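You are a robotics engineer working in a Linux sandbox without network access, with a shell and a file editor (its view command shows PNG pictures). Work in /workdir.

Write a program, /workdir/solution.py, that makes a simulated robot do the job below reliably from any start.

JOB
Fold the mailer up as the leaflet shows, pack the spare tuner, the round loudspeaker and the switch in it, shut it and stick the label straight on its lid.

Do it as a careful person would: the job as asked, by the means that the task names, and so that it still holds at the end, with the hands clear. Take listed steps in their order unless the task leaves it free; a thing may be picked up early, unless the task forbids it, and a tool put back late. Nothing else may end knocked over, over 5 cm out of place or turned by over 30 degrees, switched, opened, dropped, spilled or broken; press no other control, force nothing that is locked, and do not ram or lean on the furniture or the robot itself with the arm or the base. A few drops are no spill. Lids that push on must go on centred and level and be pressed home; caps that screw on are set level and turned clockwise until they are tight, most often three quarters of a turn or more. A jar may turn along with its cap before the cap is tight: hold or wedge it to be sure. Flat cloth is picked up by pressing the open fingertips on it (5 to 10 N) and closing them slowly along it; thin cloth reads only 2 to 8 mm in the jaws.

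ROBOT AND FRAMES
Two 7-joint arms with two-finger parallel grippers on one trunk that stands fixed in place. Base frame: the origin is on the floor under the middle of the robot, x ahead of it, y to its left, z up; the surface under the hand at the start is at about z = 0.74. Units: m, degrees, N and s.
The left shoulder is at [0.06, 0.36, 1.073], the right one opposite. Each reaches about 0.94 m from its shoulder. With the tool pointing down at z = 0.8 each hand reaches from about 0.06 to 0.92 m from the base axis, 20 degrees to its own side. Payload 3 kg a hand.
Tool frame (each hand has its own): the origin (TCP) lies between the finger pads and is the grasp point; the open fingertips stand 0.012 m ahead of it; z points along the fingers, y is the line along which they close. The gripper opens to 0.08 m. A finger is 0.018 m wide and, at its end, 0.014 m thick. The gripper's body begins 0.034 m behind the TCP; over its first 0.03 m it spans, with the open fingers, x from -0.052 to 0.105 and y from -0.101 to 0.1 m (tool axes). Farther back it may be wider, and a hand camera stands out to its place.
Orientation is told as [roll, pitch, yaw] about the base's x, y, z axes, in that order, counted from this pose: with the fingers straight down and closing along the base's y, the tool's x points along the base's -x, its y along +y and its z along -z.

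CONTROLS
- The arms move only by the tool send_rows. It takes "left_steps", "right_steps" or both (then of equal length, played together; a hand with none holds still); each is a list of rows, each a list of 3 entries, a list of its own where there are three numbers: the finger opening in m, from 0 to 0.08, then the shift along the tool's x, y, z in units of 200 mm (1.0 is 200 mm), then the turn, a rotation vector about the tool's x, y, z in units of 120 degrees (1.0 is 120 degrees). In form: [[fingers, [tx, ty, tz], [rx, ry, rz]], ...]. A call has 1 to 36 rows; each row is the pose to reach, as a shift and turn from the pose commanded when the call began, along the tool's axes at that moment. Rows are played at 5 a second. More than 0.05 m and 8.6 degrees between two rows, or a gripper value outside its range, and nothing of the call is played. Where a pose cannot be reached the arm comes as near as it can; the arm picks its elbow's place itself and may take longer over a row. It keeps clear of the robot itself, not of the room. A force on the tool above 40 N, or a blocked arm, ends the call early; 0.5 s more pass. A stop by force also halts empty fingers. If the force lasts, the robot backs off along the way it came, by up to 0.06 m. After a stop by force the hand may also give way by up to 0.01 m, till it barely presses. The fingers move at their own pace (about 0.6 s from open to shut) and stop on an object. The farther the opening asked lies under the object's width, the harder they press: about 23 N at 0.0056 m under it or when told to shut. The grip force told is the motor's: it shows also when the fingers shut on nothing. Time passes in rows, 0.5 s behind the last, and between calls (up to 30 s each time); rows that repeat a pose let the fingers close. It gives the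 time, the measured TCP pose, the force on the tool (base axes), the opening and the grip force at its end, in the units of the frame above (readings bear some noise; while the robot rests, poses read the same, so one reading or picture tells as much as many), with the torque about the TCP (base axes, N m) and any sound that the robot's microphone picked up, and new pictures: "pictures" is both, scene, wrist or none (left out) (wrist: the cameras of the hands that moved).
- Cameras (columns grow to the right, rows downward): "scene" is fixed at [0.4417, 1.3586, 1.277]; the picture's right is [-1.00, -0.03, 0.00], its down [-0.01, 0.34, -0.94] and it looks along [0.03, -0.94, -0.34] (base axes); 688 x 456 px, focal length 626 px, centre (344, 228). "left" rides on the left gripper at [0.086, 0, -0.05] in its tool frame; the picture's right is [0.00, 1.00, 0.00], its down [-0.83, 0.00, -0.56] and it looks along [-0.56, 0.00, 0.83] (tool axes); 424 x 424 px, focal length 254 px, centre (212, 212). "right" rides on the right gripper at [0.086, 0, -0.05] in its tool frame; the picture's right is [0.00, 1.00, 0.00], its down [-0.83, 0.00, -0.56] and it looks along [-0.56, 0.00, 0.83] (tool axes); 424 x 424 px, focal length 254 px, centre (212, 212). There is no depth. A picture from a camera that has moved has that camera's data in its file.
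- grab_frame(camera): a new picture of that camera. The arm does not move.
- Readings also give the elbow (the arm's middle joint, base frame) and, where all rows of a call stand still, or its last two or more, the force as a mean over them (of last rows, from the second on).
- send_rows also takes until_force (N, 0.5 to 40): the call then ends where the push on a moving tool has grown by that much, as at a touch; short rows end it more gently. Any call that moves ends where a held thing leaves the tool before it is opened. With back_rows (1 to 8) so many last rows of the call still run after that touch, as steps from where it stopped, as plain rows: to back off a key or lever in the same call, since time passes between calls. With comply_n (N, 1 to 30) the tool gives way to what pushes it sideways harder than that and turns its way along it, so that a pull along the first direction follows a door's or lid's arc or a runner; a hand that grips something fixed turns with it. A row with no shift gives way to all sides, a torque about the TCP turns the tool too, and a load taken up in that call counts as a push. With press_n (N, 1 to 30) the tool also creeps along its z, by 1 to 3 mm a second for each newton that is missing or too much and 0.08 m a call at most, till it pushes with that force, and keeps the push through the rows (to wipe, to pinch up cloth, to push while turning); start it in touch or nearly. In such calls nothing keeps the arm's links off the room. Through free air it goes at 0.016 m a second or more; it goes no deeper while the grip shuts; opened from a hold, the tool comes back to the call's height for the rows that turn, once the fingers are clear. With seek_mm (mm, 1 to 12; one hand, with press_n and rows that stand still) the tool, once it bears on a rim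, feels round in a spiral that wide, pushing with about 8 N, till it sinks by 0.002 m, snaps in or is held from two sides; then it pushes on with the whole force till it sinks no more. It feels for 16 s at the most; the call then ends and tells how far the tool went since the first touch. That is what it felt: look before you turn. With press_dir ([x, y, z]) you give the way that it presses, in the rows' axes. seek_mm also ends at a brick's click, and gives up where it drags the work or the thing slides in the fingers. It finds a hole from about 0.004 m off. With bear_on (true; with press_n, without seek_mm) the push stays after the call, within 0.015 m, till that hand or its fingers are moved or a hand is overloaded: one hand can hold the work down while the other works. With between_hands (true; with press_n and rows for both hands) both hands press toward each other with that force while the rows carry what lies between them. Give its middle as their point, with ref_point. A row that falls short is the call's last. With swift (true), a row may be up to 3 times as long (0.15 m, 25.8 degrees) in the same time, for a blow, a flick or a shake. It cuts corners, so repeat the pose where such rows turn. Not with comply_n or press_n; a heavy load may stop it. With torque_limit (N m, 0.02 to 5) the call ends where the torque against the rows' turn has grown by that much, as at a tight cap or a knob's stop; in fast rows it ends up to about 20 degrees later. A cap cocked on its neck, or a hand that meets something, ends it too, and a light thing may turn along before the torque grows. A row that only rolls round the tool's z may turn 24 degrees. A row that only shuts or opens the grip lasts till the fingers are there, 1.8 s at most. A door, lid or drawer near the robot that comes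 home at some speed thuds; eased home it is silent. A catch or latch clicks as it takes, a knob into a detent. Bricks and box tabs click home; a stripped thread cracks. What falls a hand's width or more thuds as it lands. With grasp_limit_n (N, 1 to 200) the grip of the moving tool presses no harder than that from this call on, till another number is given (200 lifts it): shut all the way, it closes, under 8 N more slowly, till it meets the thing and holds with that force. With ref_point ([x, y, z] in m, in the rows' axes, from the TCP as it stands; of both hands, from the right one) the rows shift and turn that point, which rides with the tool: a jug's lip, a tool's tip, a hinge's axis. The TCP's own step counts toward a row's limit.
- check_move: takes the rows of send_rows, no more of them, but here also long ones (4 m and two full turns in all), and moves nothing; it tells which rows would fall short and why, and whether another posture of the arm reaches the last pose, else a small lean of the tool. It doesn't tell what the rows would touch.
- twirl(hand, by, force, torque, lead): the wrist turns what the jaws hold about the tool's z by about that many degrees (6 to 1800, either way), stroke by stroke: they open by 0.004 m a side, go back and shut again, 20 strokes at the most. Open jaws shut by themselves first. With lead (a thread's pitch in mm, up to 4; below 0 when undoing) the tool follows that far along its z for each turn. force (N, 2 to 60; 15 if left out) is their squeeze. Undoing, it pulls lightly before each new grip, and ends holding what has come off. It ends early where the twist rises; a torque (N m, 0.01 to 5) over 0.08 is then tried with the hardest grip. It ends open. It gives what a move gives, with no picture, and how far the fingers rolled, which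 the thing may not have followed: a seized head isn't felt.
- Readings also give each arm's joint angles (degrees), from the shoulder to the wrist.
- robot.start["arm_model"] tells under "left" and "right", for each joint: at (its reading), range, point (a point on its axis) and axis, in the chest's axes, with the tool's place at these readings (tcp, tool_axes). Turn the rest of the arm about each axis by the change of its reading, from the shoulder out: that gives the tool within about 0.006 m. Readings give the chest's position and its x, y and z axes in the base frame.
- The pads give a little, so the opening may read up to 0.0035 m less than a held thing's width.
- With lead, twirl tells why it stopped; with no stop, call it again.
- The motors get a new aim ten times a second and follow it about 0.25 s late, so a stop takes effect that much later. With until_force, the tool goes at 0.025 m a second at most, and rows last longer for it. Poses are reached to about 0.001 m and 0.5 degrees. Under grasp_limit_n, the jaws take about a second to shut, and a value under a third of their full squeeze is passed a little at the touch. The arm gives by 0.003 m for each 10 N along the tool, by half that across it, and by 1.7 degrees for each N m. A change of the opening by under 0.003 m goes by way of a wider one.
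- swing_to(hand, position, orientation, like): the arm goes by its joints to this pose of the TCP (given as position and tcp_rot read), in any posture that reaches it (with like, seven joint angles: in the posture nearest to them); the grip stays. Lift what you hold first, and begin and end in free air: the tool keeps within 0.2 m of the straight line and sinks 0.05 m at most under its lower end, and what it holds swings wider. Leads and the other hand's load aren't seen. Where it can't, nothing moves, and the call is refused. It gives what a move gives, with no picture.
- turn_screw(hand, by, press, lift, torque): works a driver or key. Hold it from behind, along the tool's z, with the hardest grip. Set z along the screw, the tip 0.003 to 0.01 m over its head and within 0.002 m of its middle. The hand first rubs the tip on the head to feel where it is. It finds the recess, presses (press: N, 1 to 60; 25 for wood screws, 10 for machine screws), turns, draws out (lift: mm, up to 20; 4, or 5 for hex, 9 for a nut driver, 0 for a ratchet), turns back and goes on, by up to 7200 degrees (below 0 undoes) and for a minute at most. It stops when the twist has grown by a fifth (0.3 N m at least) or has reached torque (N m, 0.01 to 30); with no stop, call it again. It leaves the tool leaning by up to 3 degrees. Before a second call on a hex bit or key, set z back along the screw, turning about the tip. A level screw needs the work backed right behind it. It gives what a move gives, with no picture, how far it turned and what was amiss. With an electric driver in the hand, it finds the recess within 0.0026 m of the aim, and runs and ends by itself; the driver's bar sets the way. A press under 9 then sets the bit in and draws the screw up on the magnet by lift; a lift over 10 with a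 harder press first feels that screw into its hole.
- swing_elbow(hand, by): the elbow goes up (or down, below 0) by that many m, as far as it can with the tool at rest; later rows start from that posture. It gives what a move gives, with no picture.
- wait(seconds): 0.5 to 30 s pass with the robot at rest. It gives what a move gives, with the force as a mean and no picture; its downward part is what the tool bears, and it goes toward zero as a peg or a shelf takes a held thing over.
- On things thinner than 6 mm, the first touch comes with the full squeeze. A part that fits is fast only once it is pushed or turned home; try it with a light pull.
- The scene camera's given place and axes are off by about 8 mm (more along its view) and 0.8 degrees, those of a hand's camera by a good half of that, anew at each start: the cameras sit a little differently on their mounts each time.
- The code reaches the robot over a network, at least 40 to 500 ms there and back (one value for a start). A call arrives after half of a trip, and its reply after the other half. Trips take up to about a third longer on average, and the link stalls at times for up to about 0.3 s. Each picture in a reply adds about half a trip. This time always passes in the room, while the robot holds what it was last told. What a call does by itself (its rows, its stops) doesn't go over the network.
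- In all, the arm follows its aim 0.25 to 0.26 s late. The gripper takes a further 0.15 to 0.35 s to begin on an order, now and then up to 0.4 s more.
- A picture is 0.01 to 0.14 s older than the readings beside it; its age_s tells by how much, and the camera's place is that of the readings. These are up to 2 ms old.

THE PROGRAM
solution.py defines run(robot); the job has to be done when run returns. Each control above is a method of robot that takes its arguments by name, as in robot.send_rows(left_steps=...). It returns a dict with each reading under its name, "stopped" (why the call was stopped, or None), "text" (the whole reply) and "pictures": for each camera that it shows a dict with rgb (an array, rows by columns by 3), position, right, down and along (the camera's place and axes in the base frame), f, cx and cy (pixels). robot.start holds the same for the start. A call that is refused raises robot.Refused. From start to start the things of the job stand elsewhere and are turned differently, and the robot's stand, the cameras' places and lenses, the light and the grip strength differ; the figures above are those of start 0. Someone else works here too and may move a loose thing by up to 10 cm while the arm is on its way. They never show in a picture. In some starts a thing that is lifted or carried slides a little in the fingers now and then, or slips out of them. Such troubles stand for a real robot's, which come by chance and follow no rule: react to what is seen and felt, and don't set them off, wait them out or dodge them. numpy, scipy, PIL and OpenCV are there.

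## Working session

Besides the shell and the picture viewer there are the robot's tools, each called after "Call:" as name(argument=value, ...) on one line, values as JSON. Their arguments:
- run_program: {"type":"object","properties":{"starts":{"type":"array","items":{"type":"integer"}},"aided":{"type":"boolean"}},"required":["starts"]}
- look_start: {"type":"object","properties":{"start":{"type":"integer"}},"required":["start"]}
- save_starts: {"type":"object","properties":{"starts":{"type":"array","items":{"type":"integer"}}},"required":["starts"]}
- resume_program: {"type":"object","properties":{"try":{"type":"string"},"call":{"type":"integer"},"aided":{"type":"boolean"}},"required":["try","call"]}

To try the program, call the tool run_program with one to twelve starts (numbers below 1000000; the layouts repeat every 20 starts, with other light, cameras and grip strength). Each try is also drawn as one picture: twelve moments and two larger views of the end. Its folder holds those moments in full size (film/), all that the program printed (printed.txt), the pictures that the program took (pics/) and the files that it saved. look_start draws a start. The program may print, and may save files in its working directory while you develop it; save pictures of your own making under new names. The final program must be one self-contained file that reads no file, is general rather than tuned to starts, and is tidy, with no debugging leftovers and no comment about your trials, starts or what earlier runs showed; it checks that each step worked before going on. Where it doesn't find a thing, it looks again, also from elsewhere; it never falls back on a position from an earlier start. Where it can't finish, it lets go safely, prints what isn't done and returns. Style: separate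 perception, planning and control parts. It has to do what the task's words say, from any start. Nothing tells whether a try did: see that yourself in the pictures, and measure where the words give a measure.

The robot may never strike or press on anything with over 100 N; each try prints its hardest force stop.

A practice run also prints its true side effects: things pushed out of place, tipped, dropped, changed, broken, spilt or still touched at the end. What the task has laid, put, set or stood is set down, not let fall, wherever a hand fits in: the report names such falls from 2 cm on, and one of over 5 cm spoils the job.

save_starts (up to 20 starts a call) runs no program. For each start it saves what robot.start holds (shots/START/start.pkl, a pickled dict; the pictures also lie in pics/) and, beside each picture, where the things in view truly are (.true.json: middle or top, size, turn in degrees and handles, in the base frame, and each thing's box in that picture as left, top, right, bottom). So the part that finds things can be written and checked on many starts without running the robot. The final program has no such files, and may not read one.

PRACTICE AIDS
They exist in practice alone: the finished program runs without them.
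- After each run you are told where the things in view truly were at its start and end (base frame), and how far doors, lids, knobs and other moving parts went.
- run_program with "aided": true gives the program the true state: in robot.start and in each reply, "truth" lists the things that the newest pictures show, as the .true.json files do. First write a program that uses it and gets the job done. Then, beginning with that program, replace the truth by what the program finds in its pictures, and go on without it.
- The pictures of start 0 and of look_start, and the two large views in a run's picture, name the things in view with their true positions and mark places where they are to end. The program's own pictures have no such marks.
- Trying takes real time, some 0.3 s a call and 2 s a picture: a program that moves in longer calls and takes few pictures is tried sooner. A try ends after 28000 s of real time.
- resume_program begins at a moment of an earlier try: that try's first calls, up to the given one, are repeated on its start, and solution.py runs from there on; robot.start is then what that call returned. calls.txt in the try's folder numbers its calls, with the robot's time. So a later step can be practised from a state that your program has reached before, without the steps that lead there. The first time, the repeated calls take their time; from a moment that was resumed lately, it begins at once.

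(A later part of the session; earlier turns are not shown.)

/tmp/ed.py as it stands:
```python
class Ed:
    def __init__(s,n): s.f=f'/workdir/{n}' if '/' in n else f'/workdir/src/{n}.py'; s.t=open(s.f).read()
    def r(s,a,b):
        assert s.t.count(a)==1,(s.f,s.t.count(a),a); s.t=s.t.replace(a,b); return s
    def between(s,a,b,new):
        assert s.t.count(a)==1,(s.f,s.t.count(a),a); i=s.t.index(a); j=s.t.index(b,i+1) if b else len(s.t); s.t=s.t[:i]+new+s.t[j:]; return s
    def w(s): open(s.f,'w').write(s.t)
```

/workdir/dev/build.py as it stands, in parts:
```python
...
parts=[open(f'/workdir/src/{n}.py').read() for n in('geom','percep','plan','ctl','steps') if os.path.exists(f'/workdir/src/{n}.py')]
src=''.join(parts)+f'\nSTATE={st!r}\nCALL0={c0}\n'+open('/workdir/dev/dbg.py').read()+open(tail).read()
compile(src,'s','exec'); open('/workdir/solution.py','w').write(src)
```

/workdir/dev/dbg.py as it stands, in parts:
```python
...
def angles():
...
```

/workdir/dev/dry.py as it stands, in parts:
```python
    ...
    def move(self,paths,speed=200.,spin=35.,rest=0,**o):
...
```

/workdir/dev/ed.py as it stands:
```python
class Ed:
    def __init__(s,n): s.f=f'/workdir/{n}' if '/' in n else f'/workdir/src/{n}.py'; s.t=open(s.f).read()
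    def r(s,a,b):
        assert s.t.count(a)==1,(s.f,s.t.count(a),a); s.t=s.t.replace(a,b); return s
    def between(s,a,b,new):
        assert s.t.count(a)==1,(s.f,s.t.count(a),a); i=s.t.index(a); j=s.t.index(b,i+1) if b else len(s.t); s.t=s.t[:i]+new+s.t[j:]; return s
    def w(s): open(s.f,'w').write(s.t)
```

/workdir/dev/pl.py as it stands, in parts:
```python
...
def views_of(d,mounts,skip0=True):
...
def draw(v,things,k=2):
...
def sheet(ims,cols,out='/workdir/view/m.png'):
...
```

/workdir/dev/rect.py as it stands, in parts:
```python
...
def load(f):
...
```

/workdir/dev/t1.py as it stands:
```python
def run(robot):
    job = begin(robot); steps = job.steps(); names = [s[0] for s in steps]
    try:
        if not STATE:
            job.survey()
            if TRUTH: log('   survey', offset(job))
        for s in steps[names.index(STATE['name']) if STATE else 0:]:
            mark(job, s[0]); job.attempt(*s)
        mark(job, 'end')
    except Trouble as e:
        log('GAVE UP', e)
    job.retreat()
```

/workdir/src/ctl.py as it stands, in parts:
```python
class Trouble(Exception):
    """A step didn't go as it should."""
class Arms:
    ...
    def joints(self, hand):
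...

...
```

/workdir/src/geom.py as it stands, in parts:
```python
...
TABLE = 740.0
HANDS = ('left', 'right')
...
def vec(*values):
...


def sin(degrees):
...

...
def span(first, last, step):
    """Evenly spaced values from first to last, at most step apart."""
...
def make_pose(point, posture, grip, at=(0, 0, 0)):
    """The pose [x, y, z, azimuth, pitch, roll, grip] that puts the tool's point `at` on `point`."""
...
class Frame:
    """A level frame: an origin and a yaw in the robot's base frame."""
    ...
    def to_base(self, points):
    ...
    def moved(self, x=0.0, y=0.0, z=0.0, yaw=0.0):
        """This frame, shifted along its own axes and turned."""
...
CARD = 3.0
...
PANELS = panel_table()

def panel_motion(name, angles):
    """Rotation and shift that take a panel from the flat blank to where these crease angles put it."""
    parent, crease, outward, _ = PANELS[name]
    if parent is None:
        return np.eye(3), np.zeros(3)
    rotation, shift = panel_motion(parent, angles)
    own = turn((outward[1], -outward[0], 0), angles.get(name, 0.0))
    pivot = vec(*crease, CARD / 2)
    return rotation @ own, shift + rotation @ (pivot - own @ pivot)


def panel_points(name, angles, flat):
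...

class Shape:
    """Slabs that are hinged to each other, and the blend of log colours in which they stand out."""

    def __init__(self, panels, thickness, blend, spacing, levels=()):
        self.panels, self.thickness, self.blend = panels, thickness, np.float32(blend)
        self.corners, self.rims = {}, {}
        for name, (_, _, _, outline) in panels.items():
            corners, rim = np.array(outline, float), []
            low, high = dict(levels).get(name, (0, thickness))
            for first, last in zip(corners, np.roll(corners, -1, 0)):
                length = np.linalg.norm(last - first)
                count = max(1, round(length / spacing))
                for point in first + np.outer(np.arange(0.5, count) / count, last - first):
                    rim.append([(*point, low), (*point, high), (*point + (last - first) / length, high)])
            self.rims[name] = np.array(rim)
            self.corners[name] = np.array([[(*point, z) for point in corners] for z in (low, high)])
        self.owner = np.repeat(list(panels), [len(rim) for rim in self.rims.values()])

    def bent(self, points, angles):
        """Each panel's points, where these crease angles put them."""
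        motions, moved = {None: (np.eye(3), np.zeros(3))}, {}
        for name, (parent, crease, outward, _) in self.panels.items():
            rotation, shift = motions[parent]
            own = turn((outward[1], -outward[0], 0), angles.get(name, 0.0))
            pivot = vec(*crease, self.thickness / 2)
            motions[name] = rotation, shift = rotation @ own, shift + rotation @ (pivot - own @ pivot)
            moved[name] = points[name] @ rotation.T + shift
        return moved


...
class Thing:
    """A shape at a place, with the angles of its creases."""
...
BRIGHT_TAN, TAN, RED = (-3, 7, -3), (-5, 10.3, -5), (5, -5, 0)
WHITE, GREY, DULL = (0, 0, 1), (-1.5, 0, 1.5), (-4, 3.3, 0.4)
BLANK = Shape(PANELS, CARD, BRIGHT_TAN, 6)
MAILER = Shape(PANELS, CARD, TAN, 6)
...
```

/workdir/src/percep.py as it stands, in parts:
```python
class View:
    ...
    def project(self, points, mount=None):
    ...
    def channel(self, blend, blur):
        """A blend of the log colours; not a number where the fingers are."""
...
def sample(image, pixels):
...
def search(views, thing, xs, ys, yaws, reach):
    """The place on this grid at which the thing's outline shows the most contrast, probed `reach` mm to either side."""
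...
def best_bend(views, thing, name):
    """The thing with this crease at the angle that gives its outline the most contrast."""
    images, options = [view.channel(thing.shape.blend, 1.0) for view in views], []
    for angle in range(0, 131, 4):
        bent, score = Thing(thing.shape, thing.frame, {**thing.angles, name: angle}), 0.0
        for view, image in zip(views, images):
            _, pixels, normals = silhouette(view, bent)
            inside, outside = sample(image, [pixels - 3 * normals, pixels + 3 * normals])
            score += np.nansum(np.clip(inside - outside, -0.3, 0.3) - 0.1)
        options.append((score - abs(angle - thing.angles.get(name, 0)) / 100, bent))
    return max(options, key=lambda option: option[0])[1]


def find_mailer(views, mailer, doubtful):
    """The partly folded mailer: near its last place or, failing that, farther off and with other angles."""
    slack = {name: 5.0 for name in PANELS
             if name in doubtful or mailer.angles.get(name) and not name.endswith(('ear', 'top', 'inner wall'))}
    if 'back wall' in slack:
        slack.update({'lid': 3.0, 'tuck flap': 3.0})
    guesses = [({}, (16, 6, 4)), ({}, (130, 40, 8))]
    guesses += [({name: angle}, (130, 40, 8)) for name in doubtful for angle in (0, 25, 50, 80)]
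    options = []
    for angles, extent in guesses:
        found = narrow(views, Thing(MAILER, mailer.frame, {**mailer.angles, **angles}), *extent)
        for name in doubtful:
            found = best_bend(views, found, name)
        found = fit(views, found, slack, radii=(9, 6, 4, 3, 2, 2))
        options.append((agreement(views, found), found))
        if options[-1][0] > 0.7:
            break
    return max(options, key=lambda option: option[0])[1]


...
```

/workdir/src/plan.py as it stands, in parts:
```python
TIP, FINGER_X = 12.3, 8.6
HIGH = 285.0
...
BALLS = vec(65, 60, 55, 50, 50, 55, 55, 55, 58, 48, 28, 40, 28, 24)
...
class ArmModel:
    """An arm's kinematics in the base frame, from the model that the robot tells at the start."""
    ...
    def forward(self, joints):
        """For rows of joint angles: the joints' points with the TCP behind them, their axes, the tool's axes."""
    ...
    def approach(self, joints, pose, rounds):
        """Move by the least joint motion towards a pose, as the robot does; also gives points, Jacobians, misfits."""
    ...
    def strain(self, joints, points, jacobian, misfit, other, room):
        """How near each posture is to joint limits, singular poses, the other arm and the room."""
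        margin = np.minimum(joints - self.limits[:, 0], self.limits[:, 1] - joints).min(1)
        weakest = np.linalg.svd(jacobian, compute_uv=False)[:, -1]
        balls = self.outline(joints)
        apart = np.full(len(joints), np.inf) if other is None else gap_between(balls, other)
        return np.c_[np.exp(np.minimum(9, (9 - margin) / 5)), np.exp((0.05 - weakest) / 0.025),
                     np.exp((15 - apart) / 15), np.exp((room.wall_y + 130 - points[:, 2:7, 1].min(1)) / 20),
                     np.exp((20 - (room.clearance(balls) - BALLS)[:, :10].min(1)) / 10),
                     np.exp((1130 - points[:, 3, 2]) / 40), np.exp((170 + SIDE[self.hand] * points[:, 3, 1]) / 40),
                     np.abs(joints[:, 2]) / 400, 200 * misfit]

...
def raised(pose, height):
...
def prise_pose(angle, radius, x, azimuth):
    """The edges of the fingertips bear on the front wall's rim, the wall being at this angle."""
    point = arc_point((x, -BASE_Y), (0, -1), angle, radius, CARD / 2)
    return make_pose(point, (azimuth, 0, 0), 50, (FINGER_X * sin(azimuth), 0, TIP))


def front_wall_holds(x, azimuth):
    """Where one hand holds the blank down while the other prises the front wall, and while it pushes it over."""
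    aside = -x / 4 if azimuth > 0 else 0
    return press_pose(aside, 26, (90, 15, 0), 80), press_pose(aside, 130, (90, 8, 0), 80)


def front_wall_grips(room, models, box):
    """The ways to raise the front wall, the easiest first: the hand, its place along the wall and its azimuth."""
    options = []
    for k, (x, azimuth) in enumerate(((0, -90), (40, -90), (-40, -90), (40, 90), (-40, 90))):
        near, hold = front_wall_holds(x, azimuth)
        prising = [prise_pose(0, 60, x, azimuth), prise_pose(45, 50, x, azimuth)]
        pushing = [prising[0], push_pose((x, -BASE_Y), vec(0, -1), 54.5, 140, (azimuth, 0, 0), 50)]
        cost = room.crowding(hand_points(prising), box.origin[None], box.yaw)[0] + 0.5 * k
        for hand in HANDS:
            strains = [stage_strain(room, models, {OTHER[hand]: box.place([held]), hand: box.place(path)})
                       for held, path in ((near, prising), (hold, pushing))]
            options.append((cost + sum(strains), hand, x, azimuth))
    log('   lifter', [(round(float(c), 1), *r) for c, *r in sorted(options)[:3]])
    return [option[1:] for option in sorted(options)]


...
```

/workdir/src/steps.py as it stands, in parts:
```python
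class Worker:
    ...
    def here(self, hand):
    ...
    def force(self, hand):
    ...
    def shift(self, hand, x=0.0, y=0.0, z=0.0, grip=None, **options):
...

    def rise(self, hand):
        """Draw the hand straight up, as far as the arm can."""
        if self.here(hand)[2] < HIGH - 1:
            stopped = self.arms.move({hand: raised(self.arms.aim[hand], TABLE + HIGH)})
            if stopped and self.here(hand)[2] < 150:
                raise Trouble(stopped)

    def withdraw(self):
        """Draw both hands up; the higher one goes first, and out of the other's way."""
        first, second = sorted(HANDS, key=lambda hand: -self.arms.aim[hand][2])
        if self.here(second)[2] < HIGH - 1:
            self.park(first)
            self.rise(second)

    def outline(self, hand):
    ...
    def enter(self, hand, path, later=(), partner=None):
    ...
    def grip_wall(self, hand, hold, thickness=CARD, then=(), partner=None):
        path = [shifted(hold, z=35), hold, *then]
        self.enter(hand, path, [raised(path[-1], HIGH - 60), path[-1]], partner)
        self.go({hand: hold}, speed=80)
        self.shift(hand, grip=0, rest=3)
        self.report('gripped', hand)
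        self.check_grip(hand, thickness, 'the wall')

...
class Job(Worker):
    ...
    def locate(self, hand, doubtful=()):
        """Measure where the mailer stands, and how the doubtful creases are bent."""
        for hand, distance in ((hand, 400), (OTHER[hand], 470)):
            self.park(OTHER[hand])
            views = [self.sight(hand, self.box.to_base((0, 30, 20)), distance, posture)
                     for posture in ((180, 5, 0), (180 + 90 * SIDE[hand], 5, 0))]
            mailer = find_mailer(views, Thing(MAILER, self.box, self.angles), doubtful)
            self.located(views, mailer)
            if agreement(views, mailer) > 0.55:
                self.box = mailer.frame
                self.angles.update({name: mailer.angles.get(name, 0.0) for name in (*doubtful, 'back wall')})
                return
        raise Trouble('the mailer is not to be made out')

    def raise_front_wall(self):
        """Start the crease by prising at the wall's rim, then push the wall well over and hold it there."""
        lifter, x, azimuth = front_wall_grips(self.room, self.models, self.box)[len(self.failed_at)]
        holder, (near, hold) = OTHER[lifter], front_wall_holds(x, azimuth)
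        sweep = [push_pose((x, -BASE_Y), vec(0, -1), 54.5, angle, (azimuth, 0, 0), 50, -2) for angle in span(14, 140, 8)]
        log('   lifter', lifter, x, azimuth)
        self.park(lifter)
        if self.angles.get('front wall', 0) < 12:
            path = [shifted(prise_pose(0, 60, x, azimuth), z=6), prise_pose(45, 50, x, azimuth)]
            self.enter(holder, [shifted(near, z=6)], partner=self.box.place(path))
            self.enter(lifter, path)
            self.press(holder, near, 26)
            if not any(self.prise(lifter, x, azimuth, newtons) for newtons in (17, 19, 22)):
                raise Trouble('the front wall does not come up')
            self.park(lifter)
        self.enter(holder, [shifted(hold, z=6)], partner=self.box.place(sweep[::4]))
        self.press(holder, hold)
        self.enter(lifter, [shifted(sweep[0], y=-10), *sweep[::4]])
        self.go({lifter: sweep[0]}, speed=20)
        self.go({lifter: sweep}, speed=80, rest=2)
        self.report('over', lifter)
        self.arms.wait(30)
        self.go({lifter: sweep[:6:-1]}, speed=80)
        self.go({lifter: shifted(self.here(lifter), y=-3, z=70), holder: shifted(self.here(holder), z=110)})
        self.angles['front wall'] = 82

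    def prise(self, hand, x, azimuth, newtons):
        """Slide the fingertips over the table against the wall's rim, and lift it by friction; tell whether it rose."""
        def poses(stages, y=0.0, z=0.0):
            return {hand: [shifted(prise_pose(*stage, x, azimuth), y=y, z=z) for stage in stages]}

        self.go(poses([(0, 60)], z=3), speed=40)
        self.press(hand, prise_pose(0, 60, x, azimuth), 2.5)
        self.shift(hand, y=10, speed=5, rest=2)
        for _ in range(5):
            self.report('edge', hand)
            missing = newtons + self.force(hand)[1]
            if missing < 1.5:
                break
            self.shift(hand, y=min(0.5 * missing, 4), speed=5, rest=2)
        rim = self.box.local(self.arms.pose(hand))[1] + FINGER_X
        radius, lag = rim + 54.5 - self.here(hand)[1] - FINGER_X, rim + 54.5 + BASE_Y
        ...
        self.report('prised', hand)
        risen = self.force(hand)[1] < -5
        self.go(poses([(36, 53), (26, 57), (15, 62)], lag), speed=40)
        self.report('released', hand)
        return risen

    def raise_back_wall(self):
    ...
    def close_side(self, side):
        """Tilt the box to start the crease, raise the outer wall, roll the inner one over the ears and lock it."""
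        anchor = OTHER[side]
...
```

```bash
cd /workdir; cat runs/066*/log.txt | cut -c1-220
```

```text
[35] pressed l:[0.3 32.6 16.7] F[-2. 7.1 23.6] g80.1 | d(-0.5,-0.1,0.1) z-0 
0 p0 g50 st3 dz0: z0 -1.3 r 49.0 real [-0.5 -0. ] F[-13.2 1.3] |14.1 [-13.2 -1.9] |14.1 [-13.1 -0.8] > 0.7
0 p0 g50 st9 dz0: z0 -1.0 r 48.3 real [-0.5 0.2] F[-14.1 1.7] |14.7 [-14. -0.4] |14.7 [-13.4 -1.3] > 0.3
0 p0 g50 st18 dz0: z0 -1.0 r 47.9 real [-0.6 0.1] F[-13.9 1.3] |14.8 [-14.4 -0.6] |14.8 [-14.3 -1.1] > 0.3
40 p0 g50 st3 dz0: z0 -0.9 r 47.9 real [-0.4 -0. ] F[-14. 1.9] |0.0 [2.2 -0.2] |0.0 [-0.2 0.1] > 0.0
40 p0 g50 st9 dz0: z0 -1.8 r 47.9 real [-0.6 -0. ] F[-13.8 4.6] |-0.0 [0.4 0.3] |-0.0 [-0. 0.1] > -0.0
40 p0 g50 st18 dz0: z0 -1.7 r 48.0 real [-0.5 0.1] F[-14.5 4.5] |-0.0 [-0.8 -0.2] |-0.0 [0.1 0.1] > -0.0
28 p0 g0 st3 dz0: z0 -1.3 r 48.6 real [-0.4 -0. ] F[-13.5 3.3] |13.9 [-12.4 -1.5] |13.5 [-11.9 -0.7] > 0.9
28 p0 g0 st9 dz0: z0 -1.1 r 48.0 real [-0.6 -0. ] F[-15. 2.4] |14.9 [-13.4 -2. ] |15.0 [-13.2 -1.4] > 0.2
28 p0 g0 st18 dz0: z0 -1.3 r 48.5 real [-0.4 -0. ] F[-13.3 1. ] |15.0 [-13.1 -2.4] |15.0 [-13. -1.3] > 0.4
28 p-2 g0 st9 dz0: z0 -1.4 r 48.7 real [-0.5 0. ] F[-13.2 1.4] |14.8 [-12.8 -0.9] |14.8 [-13.3 -1.5] > 0.3
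28 p-5 g0 st9 dz0: z0 -0.5 r 47.7 real [-0.3 0.4] F[-13.6 0.7] |15.2 [-13.4 -1.7] |15.1 [-13. -0.5] > 3.2
28 p2 g0 st9 dz0: z0 -0.5 r 48.5 real [-0.2 0.4] F[-13.2 0.7] |17.0 [-10.7 -1.5] |17.9 [-11.2 -1.5] > 5.3
28 p0 g0 st9 dz0: z0 -1.0 r 51.9 real [-0.3 -0. ] F[-8.6 1.8] |17.3 [-5.8 -2.2] |17.3 [-6.6 -1.9] > 5.2
28 p0 g0 st9 dz0: z0 -0.5 r 44.7 real [1. 1.1] F[-18.4 1.6] |22.0 [-14. 0.] |22.0 [-14.3 1.1] > 8.6
28 p0 g0 st9 dz1.5: z0 -1.0 r 48.0 real [-0.1 0.2] F[-13.9 1.4] |25.6 [-12.7 1.3] |25.6 [-12. 1.1] > 11.0
```

```bash
cd /workdir && cat > dev/looks.py <<'E'
exec(open('/workdir/dev/pl.py').read())
def looks(d):
    L=[json.loads(l) for l in open(d+'/looks.txt')]; M={h:np.zeros(7) for h in HANDS}; V=views_of(d,M); out=[]; k=0
    for l in L:
        vs=[]
        for p in l['places']:
            while np.linalg.norm(V[k].position-p)>0.01: k+=1
            vs.append(V[k]); k+=1
        for h in HANDS: M[h][:]=l['mounts'][h]
        l['views']=vs; l['T']={n[7:]:t['now'] for n,t in l['truth'].items() if 'now' in t and n.startswith('mailer ')}
        l['guess']=Thing(MAILER,Frame(*l['before']['box']),l['before']['angles']); out.append(l)
    return out
def short(n): return ''.join(x[0] for x in n.split())
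E
cat > /tmp/a.py <<'E'
exec(open('/workdir/dev/looks.py').read())
ims=[]
for d in ('064_start10','064_start12'):
    l=[l for l in looks('/workdir/runs/'+d) if 'right front ear' in l['before']['doubtful']][0]
    t=Thing(MAILER,Frame(*l['true']),l['T'])
    ims+=[draw(v,[t])[100:600] for v in l['views']]
sheet(ims,2)
E
python /tmp/a.py
```

```text
(no output)
```

View /workdir/view/m.png

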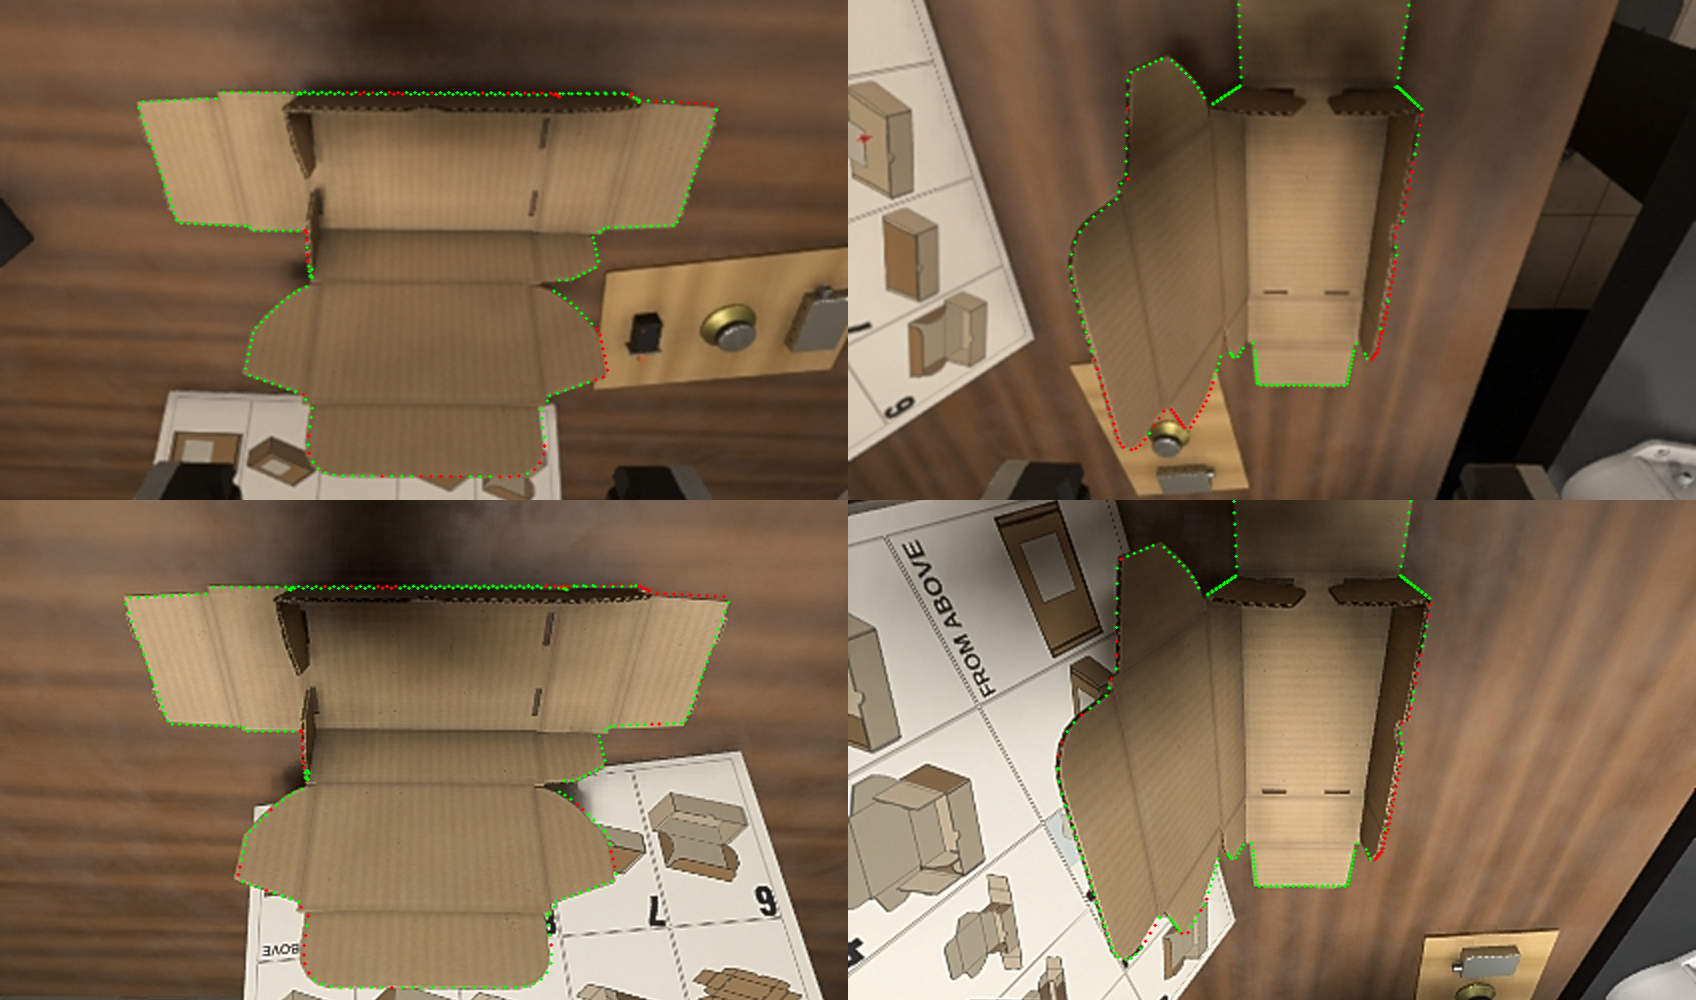

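```bash
cd /workdir && cat > /tmp/a.py <<'E'
exec(open('/workdir/dev/looks.py').read())
def ear_rim(views, mailer, name):
    _, (x, _), (way, _), outline = PANELS[name]
    flat = [(way * reach, np.sign(outline[0][1]) * 104, CARD / 2) for reach in span(98, 118, 2)]
    best = 0
    for angle in range(80, 111, 3):
        rim = mailer.frame.to_base(panel_points(name, {**mailer.angles, name: angle}, flat))
        depth = []
        for view in views:
            image = view.channel((0.3, 0.4, 0.3), 0.6)
            depth.append(np.nan_to_num(sample(cv2.morphologyEx(np.nan_to_num(image), cv2.MORPH_GRADIENT, np.ones((5, 5))), view.project(rim)[None])).mean())
        best = max(best, min(depth))
    return best
for d in ('064_start10','064_start12','064_start16','062_start10','062_start16'):
    for l in looks('/workdir/runs/'+d):
        if l['T'].get('back wall',0)<60 or max(l['T'].get(s+' outer wall',0) for s in HANDS)>10: continue
        t=Thing(MAILER,Frame(*l['true']),l['T'])
        print(d,' '.join('%s %.0f: %.2f |'%(short(n),l['T'].get(n,-1),ear_rim(l['views'],t,n)) for n in PANELS if n.endswith('ear')))
E
python /tmp/a.py
```

```text
064_start10 lfe -1: 0.18 | lbe -1: 0.18 | rfe -1: 0.15 | rbe -1: 0.15 |
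064_start10 lfe -1: 0.21 | lbe -1: 0.13 | rfe 97: 0.65 | rbe 95: 0.60 |
064_start10 lfe -1: 0.22 | lbe -1: 0.13 | rfe 97: 0.62 | rbe 95: 0.34 |
064_start10 lfe -1: 0.15 | lbe -1: 0.09 | rfe 98: 0.46 | rbe 95: 0.38 |
064_start12 lfe -1: 0.07 | lbe -1: 0.15 | rfe -1: 0.22 | rbe -1: 0.15 |
064_start12 lfe -1: 0.17 | lbe -1: 0.14 | rfe 95: 0.91 | rbe 95: 0.96 |
064_start12 lfe -1: 0.13 | lbe -1: 0.14 | rfe 96: 0.77 | rbe 95: 1.02 |
064_start12 lfe -1: 0.16 | lbe -1: 0.16 | rfe 96: 1.02 | rbe 95: 0.91 |
064_start16 lfe -1: 0.07 | lbe -1: 0.14 | rfe -1: 0.24 | rbe -1: 0.16 |
064_start16 lfe -1: 0.13 | lbe -1: 0.13 | rfe 97: 0.61 | rbe 93: 0.95 |
064_start16 lfe -1: 0.24 | lbe -1: 0.11 | rfe 97: 0.86 | rbe 96: 0.61 |
064_start16 lfe -1: 0.17 | lbe -1: 0.13 | rfe 97: 0.68 | rbe 96: 0.76 |
062_start10 lfe -1: 0.17 | lbe -1: 0.16 | rfe -1: 0.14 | rbe -1: 0.15 |
062_start10 lfe -1: 0.21 | lbe -1: 0.13 | rfe 96: 0.46 | rbe 95: 0.73 |
062_start10 lfe 96: 0.97 | lbe 95: 0.78 | rfe 96: 0.70 | rbe 94: 0.80 |
062_start16 lfe -1: 0.14 | lbe 0: 0.15 | rfe -1: 0.03 | rbe 1: 0.10 |
```

```bash
cd /workdir && cat > /tmp/a.py <<'E'
exec(open('/workdir/dev/pl.py').read())
import pickle
def show(m,q,tag):
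    b=m.outline(q)[0]; c=np.c_[np.tile(m.points[0,:2],(len(b),1)),np.clip(b[:,2],740,1073)]
    print(tag,m.hand,q.round(),(np.linalg.norm(b-c,axis=1)-BALLS).round()[2:])
st=pickle.load(open('/workdir/shots/0/start.pkl','rb')); m=ArmModel(st,'left'); print(m.limits.T, m.points[0])
show(m,vec(-73.6,45.7,80.4,161.6,-91.6,31.9,28.4),'fail'); print(m.forward(vec(-73.6,45.7,80.4,161.6,-91.6,31.9,28.4)[None])[0][0].round())
for f in sorted(glob.glob('/workdir/runs/063*/cal.txt')):
    for l in open(f):
        L=json.loads(l); st={'arm_model':L['model'],'chest position':L['cp'],'chest axes':L['ca']}
        r=re.search(r'\(row (\d+): ([^;]*); short by ([\d.]+)',L['text'])
        if not r or 'other arm' in r[2]: continue
        m=ArmModel(st,L['h']); q=np.array(L['q'][L['h']])[None]
        for p in np.array(L['rows'])[:int(r[1])]: q=m.approach(q,p,3)[0]
        show(m,q[0],r[2][-22:])
E
python /tmp/a.py | cut -c1-190 | head -20
```

```text
[[-164.  -99. -164.    6. -164.  -33. -209.]
 [ 164.   99.  164.  174.  164.  179.  119.]] [  59.9  360.1 1073.1]
fail left [-74.  46.  80. 162. -92.  32.  28.] [188. 182. 196. 224. 148. 301. 252. 275. 278. 301. 355. 249.]
[[  60.  360. 1073.]
 [  60.  360. 1073.]
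 [ 124.  577. 1294.]
 [ 205.  563. 1284.]
 [ 331.  298. 1024.]
 [ 331.  298. 1024.]
 [ 346.  188.  940.]
 [ 360.  166.  844.]]
the arm is stretched left [  33.   32.    3.   53.   -3.   97. -113.] [418. 499. 575. 647. 650. 652. 721. 706. 635. 686. 776. 738.]
the arm is stretched left [ 26.  51.  -4.  16.  -7. 129.   8.] [427. 510. 588. 661. 664. 667. 722. 696. 692. 657. 676. 595.]
(1 is at the shoulder) right [  21.   60.   76.   26.  -58.  109. -212.] [429. 512. 591. 664. 683. 655. 741. 731. 683. 718. 790. 796.]
(1 is at the shoulder) left [ 169.  -33. -109.   78.  -37.   77. -199.] [387. 458. 527. 593. 570. 625. 670. 668. 733. 667. 634. 753.]
the arm is stretched right [ 17.  42.  24.  31.   2. 100. -81.] [429. 512. 591. 664. 668. 669. 742. 733. 815. 720. 658. 725.]
the arm is stretched left [  23.   53.   65.   21.  -46.  132. -181.] [428. 512. 590. 664. 658. 677. 721. 693. 691. 653. 669. 735.]
the arm is stretched right [  28.   48.    5.   34.   -5.  103. -130.] [428. 511. 589. 663. 669. 665. 738. 726. 786. 709. 670. 781.]
(1 is at the shoulder) right [ 33.  15.  18. 126.  19.  30.  89.] [285. 322. 367. 415. 401. 443. 497. 515. 469. 538. 625. 583.]
the arm is stretched right [  30.   37.    6.   53.   11.  103. -111.] [417. 498. 574. 645. 644. 656. 714. 695. 759. 667. 617. 706.]
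```

```bash
cd /workdir && cat > /tmp/e1.py <<'E'
exec(open('/workdir/dev/ed.py').read())
q=Ed('percep')
q.r('''def find_mailer(views, mailer, doubtful):
    """The partly folded mailer: near its last place or, failing that, farther off and with other angles."""
    slack = {name: 5.0 for name in PANELS
             if name in doubtful or mailer.angles.get(name) and not name.endswith(('ear', 'top', 'inner wall'))}
''','''def ear_angle(views, mailer, name):
    """An ear that is folded in lies inside the outline, but shows its corrugated rim there; otherwise it counts as flat."""
    _, _, (way, _), outline = PANELS[name]
    rim = [(way * reach, np.sign(outline[0][1]) * 104, CARD / 2) for reach in span(98, 118, 2)]
    images = [cv2.morphologyEx(np.nan_to_num(view.channel(LIGHT, 0.6)), cv2.MORPH_GRADIENT, np.ones((5, 5))) for view in views]
    options = [(0.3, 0)]
    for angle in range(80, 111, 3):
        points = mailer.frame.to_base(MAILER.bent({name: rim}, {**mailer.angles, name: angle})[name])
        options.append((np.mean([sample(image, view.project(points)[None]) for view, image in zip(views, images)]), 95))
    return max(options)[1]


def find_mailer(views, mailer, doubtful):
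    """The partly folded mailer: near its last place or, failing that, farther off and with other angles."""
    ears = [name for name in doubtful if name.endswith('ear')]
    doubtful = [name for name in doubtful if name not in ears]
    slack = {name: 5.0 for name in PANELS
             if name in doubtful or mailer.angles.get(name) and not name.endswith(('ear', 'top', 'inner wall'))}
''')
q.r('''            break
    return max(options, key=lambda option: option[0])[1]


def find_part''','''            break
    found = max(options, key=lambda option: option[0])[1]
    found.angles.update({name: ear_angle(views, found, name) for name in ears})
    return found


def find_part''').w()
g=Ed('geom')
g.r("            moved[name] = points[name] @ rotation.T + shift\n        return moved","        return {name: flat @ motions[name][0].T + motions[name][1] for name, flat in points.items()}")
g.r("motions, moved = {None: (np.eye(3), np.zeros(3))}, {}","motions = {None: (np.eye(3), np.zeros(3))}")
g.r("motions[name] = rotation, shift = rotation @ own","motions[name] = rotation @ own")
g.r("WHITE, GREY, DULL = (0, 0, 1), (-1.5, 0, 1.5), (-4, 3.3, 0.4)","LIGHT, WHITE, GREY, DULL = (0.3, 0.4, 0.3), (0, 0, 1), (-1.5, 0, 1.5), (-4, 3.3, 0.4)")
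g.between("def panel_motion","class Shape","").w()
d=Ed('dev/dbg.py'); d.r("def short(n)","def panel_points(n, a, p): return MAILER.bent({n: np.array(p, float)}, a)[n]\ndef short(n)").w()
p=Ed('plan')
p.r("        return np.c_[np.exp(np.minimum(9,","        folded = (np.linalg.norm(balls - self.points[0], axis=2) - BALLS)[:, 5:].min(1)\n        return np.c_[np.exp(np.minimum(9,")
p.r("np.abs(joints[:, 2]) / 400, 200 * misfit]","np.exp((172 - folded) / 12), np.abs(joints[:, 2]) / 400, 200 * misfit]")
p.r("return make_pose(point, (azimuth, 0, 0), 50, (FINGER_X * sin(azimuth), 0, TIP))","return make_pose(point, (azimuth, 0, 0), 0, (FINGER_X * sin(azimuth), 0, TIP))")
p.r("aside = -x / 4 if azimuth > 0 else 0","aside = -x / 4 if azimuth > 0 else x / 2")
p.r("((0, -90), (40, -90), (-40, -90), (40, 90), (-40, 90))","((28, -90), (-28, -90), (55, -90), (-55, -90), (40, 90), (-40, 90))")
p.r("+ 0.5 * k\n","+ 0.5 * (k // 2)\n").r("(azimuth, 0, 0), 50)]","(azimuth, 0, 0), 0)]").w()
s=Ed('steps')
s.r("(azimuth, 0, 0), 50, -2)","(azimuth, 0, 0), 0, -2)")
s.r('''            if not any(self.prise(lifter, x, azimuth, newtons) for newtons in (17, 19, 22)):
                raise Trouble('the front wall does not come up')
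''','''            self.prise(lifter, x, azimuth)
''')
s.r("def prise(self, hand, x, azimuth, newtons):","def prise(self, hand, x, azimuth):").r("lift it by friction; tell whether it rose.","lift it by friction.")
s.r("self.shift(hand, y=10, speed=5, rest=2)\n        for _ in range(5):","self.shift(hand, y=7, speed=5, rest=2)\n        for _ in range(6):")
s.r("missing = newtons + self.force(hand)[1]","missing = 19.5 + self.force(hand)[1]").r("min(0.5 * missing, 4), speed=5","min(0.45 * missing, 3.5), speed=5")
s.r("risen = self.force(hand)[1] < -5","risen = self.force(hand)[1] < -3").r("        return risen\n","        if not risen:\n            raise Trouble('the fingers slipped off the front wall')\n")
s.between("    def rise(self, hand):","    def withdraw",'''    def rise(self, hand):
        """Draw the hand straight up, as far as the arm can; set upright where it can't otherwise."""
        for lean in (1, 0):
            aim = self.arms.aim[hand]
            if aim[2] > TABLE + HIGH - 1 or not self.arms.move({hand: raised(aim, TABLE + HIGH) * (1, 1, 1, 1, lean, lean, 1)}):
                return
        if self.here(hand)[2] < 120:
            raise Trouble(f'the {hand} hand is stuck')

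''')
s.r("self.enter(hand, path, [raised(path[-1], HIGH - 60), path[-1]], partner)","self.enter(hand, [*path, raised(path[-1], HIGH - 60), path[-1]], partner=partner)")
s.w()
E
python /tmp/e1.py && python dev/build.py dev/t1.py && cat > /tmp/a.py <<'E'
exec(open('/workdir/dev/looks.py').read())
for d in ('064_start10','064_start16','062_start10'):
    for l in looks('/workdir/runs/'+d):
        if l['T'].get('back wall',0)<60 or max(l['T'].get(s+' outer wall',0) for s in HANDS)>10: continue
        E=[n for n in PANELS if n.endswith('ear')]; f=find_mailer(l['views'],l['guess'],E)
        print(d,' '.join('%s %.0f:%.0f |'%(short(n),l['T'].get(n,-1),f.angles[n]) for n in E))
E
python /tmp/a.py; OMP_NUM_THREADS=1 python dev/dry.py 0 | cut -c1-170
```

```text
064_start10 lfe -1:0 | lbe -1:0 | rfe -1:0 | rbe -1:0 |
064_start10 lfe -1:0 | lbe -1:0 | rfe 97:95 | rbe 95:95 |
064_start10 lfe -1:0 | lbe -1:0 | rfe 97:95 | rbe 95:95 |
064_start10 lfe -1:95 | lbe -1:0 | rfe 98:95 | rbe 95:95 |
064_start16 lfe -1:0 | lbe -1:0 | rfe -1:95 | rbe -1:0 |
064_start16 lfe -1:0 | lbe -1:0 | rfe 97:95 | rbe 93:95 |
064_start16 lfe -1:95 | lbe -1:0 | rfe 97:95 | rbe 96:95 |
064_start16 lfe -1:0 | lbe -1:0 | rfe 97:95 | rbe 96:95 |
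062_start10 lfe -1:0 | lbe -1:0 | rfe -1:0 | rbe -1:0 |
062_start10 lfe -1:0 | lbe -1:0 | rfe 96:95 | rbe 95:95 |
062_start10 lfe 96:95 | lbe 95:95 | rfe 96:95 | rbe 94:95 |
start 0
  raise the front wall [498, 7, 40]  
   lifter [(1.4, 'right', 28, -90), (2.0, 'right', 55, -90), (3.6, 'right', 40, 90)] 
   lifter right 28 -90
  raise the back wall [405, 45, -120] {'take_wall:l:room': 4}
  fold the right ears [570, 120, -120] {'fold_ears:r:room': 0}
  close the right side [570, 135, -130] {'close_side:r:limit': -3}
  fold the right wing [540, 150, -70]  
   strain take_wall left 3.5 [0.1 0.6 0.  0.  0.  0.  0.6 0.  0.2 0.1]
  crease the tuck flap [495, 60, -90]  
   label grips [(5.8, 'left', 44, 0), (5.9, 'left', 54, 0), (6.2, 'left', 34, 0)] 
   strain take_wall left 3.1 [1.4 0.  0.  0.  0.  0.2 0.  0.  0.3 0. ]
  shut the lid [495, 60, -90]  
   strain shut right 3.2 [0.6 0.1 0.  0.  0.  0.  1.7 0.  0.1 0. ]
  stick the label on [495, 60, -90]  
   label grips [(5.9, 'left', 44, 0), (6.0, 'left', 54, 0), (6.3, 'left', 34, 0)]
  77 s
```

```bash
cd /workdir && python - <<'E'
exec(open('/workdir/dev/ed.py').read())
Ed('percep').r("options = [(0.3, 0)]","options = [(0.25, 0)]").r("(np.mean([sample(image, view.project(points)[None]) for view, image in zip(views, images)]), 95)","(min(sample(image, view.project(points)[None]).mean() for view, image in zip(views, images)), 95)").w()
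E
python dev/build.py dev/t1.py; (OMP_NUM_THREADS=1 OPENBLAS_NUM_THREADS=1 nice -n 19 python dev/dry.py 1 2 3 4 5 6 7 8 9 11 13 14 15 17 18 19 > /tmp/d1.txt 2>&1 &) ; sleep 2
```

```text
(no output)
```

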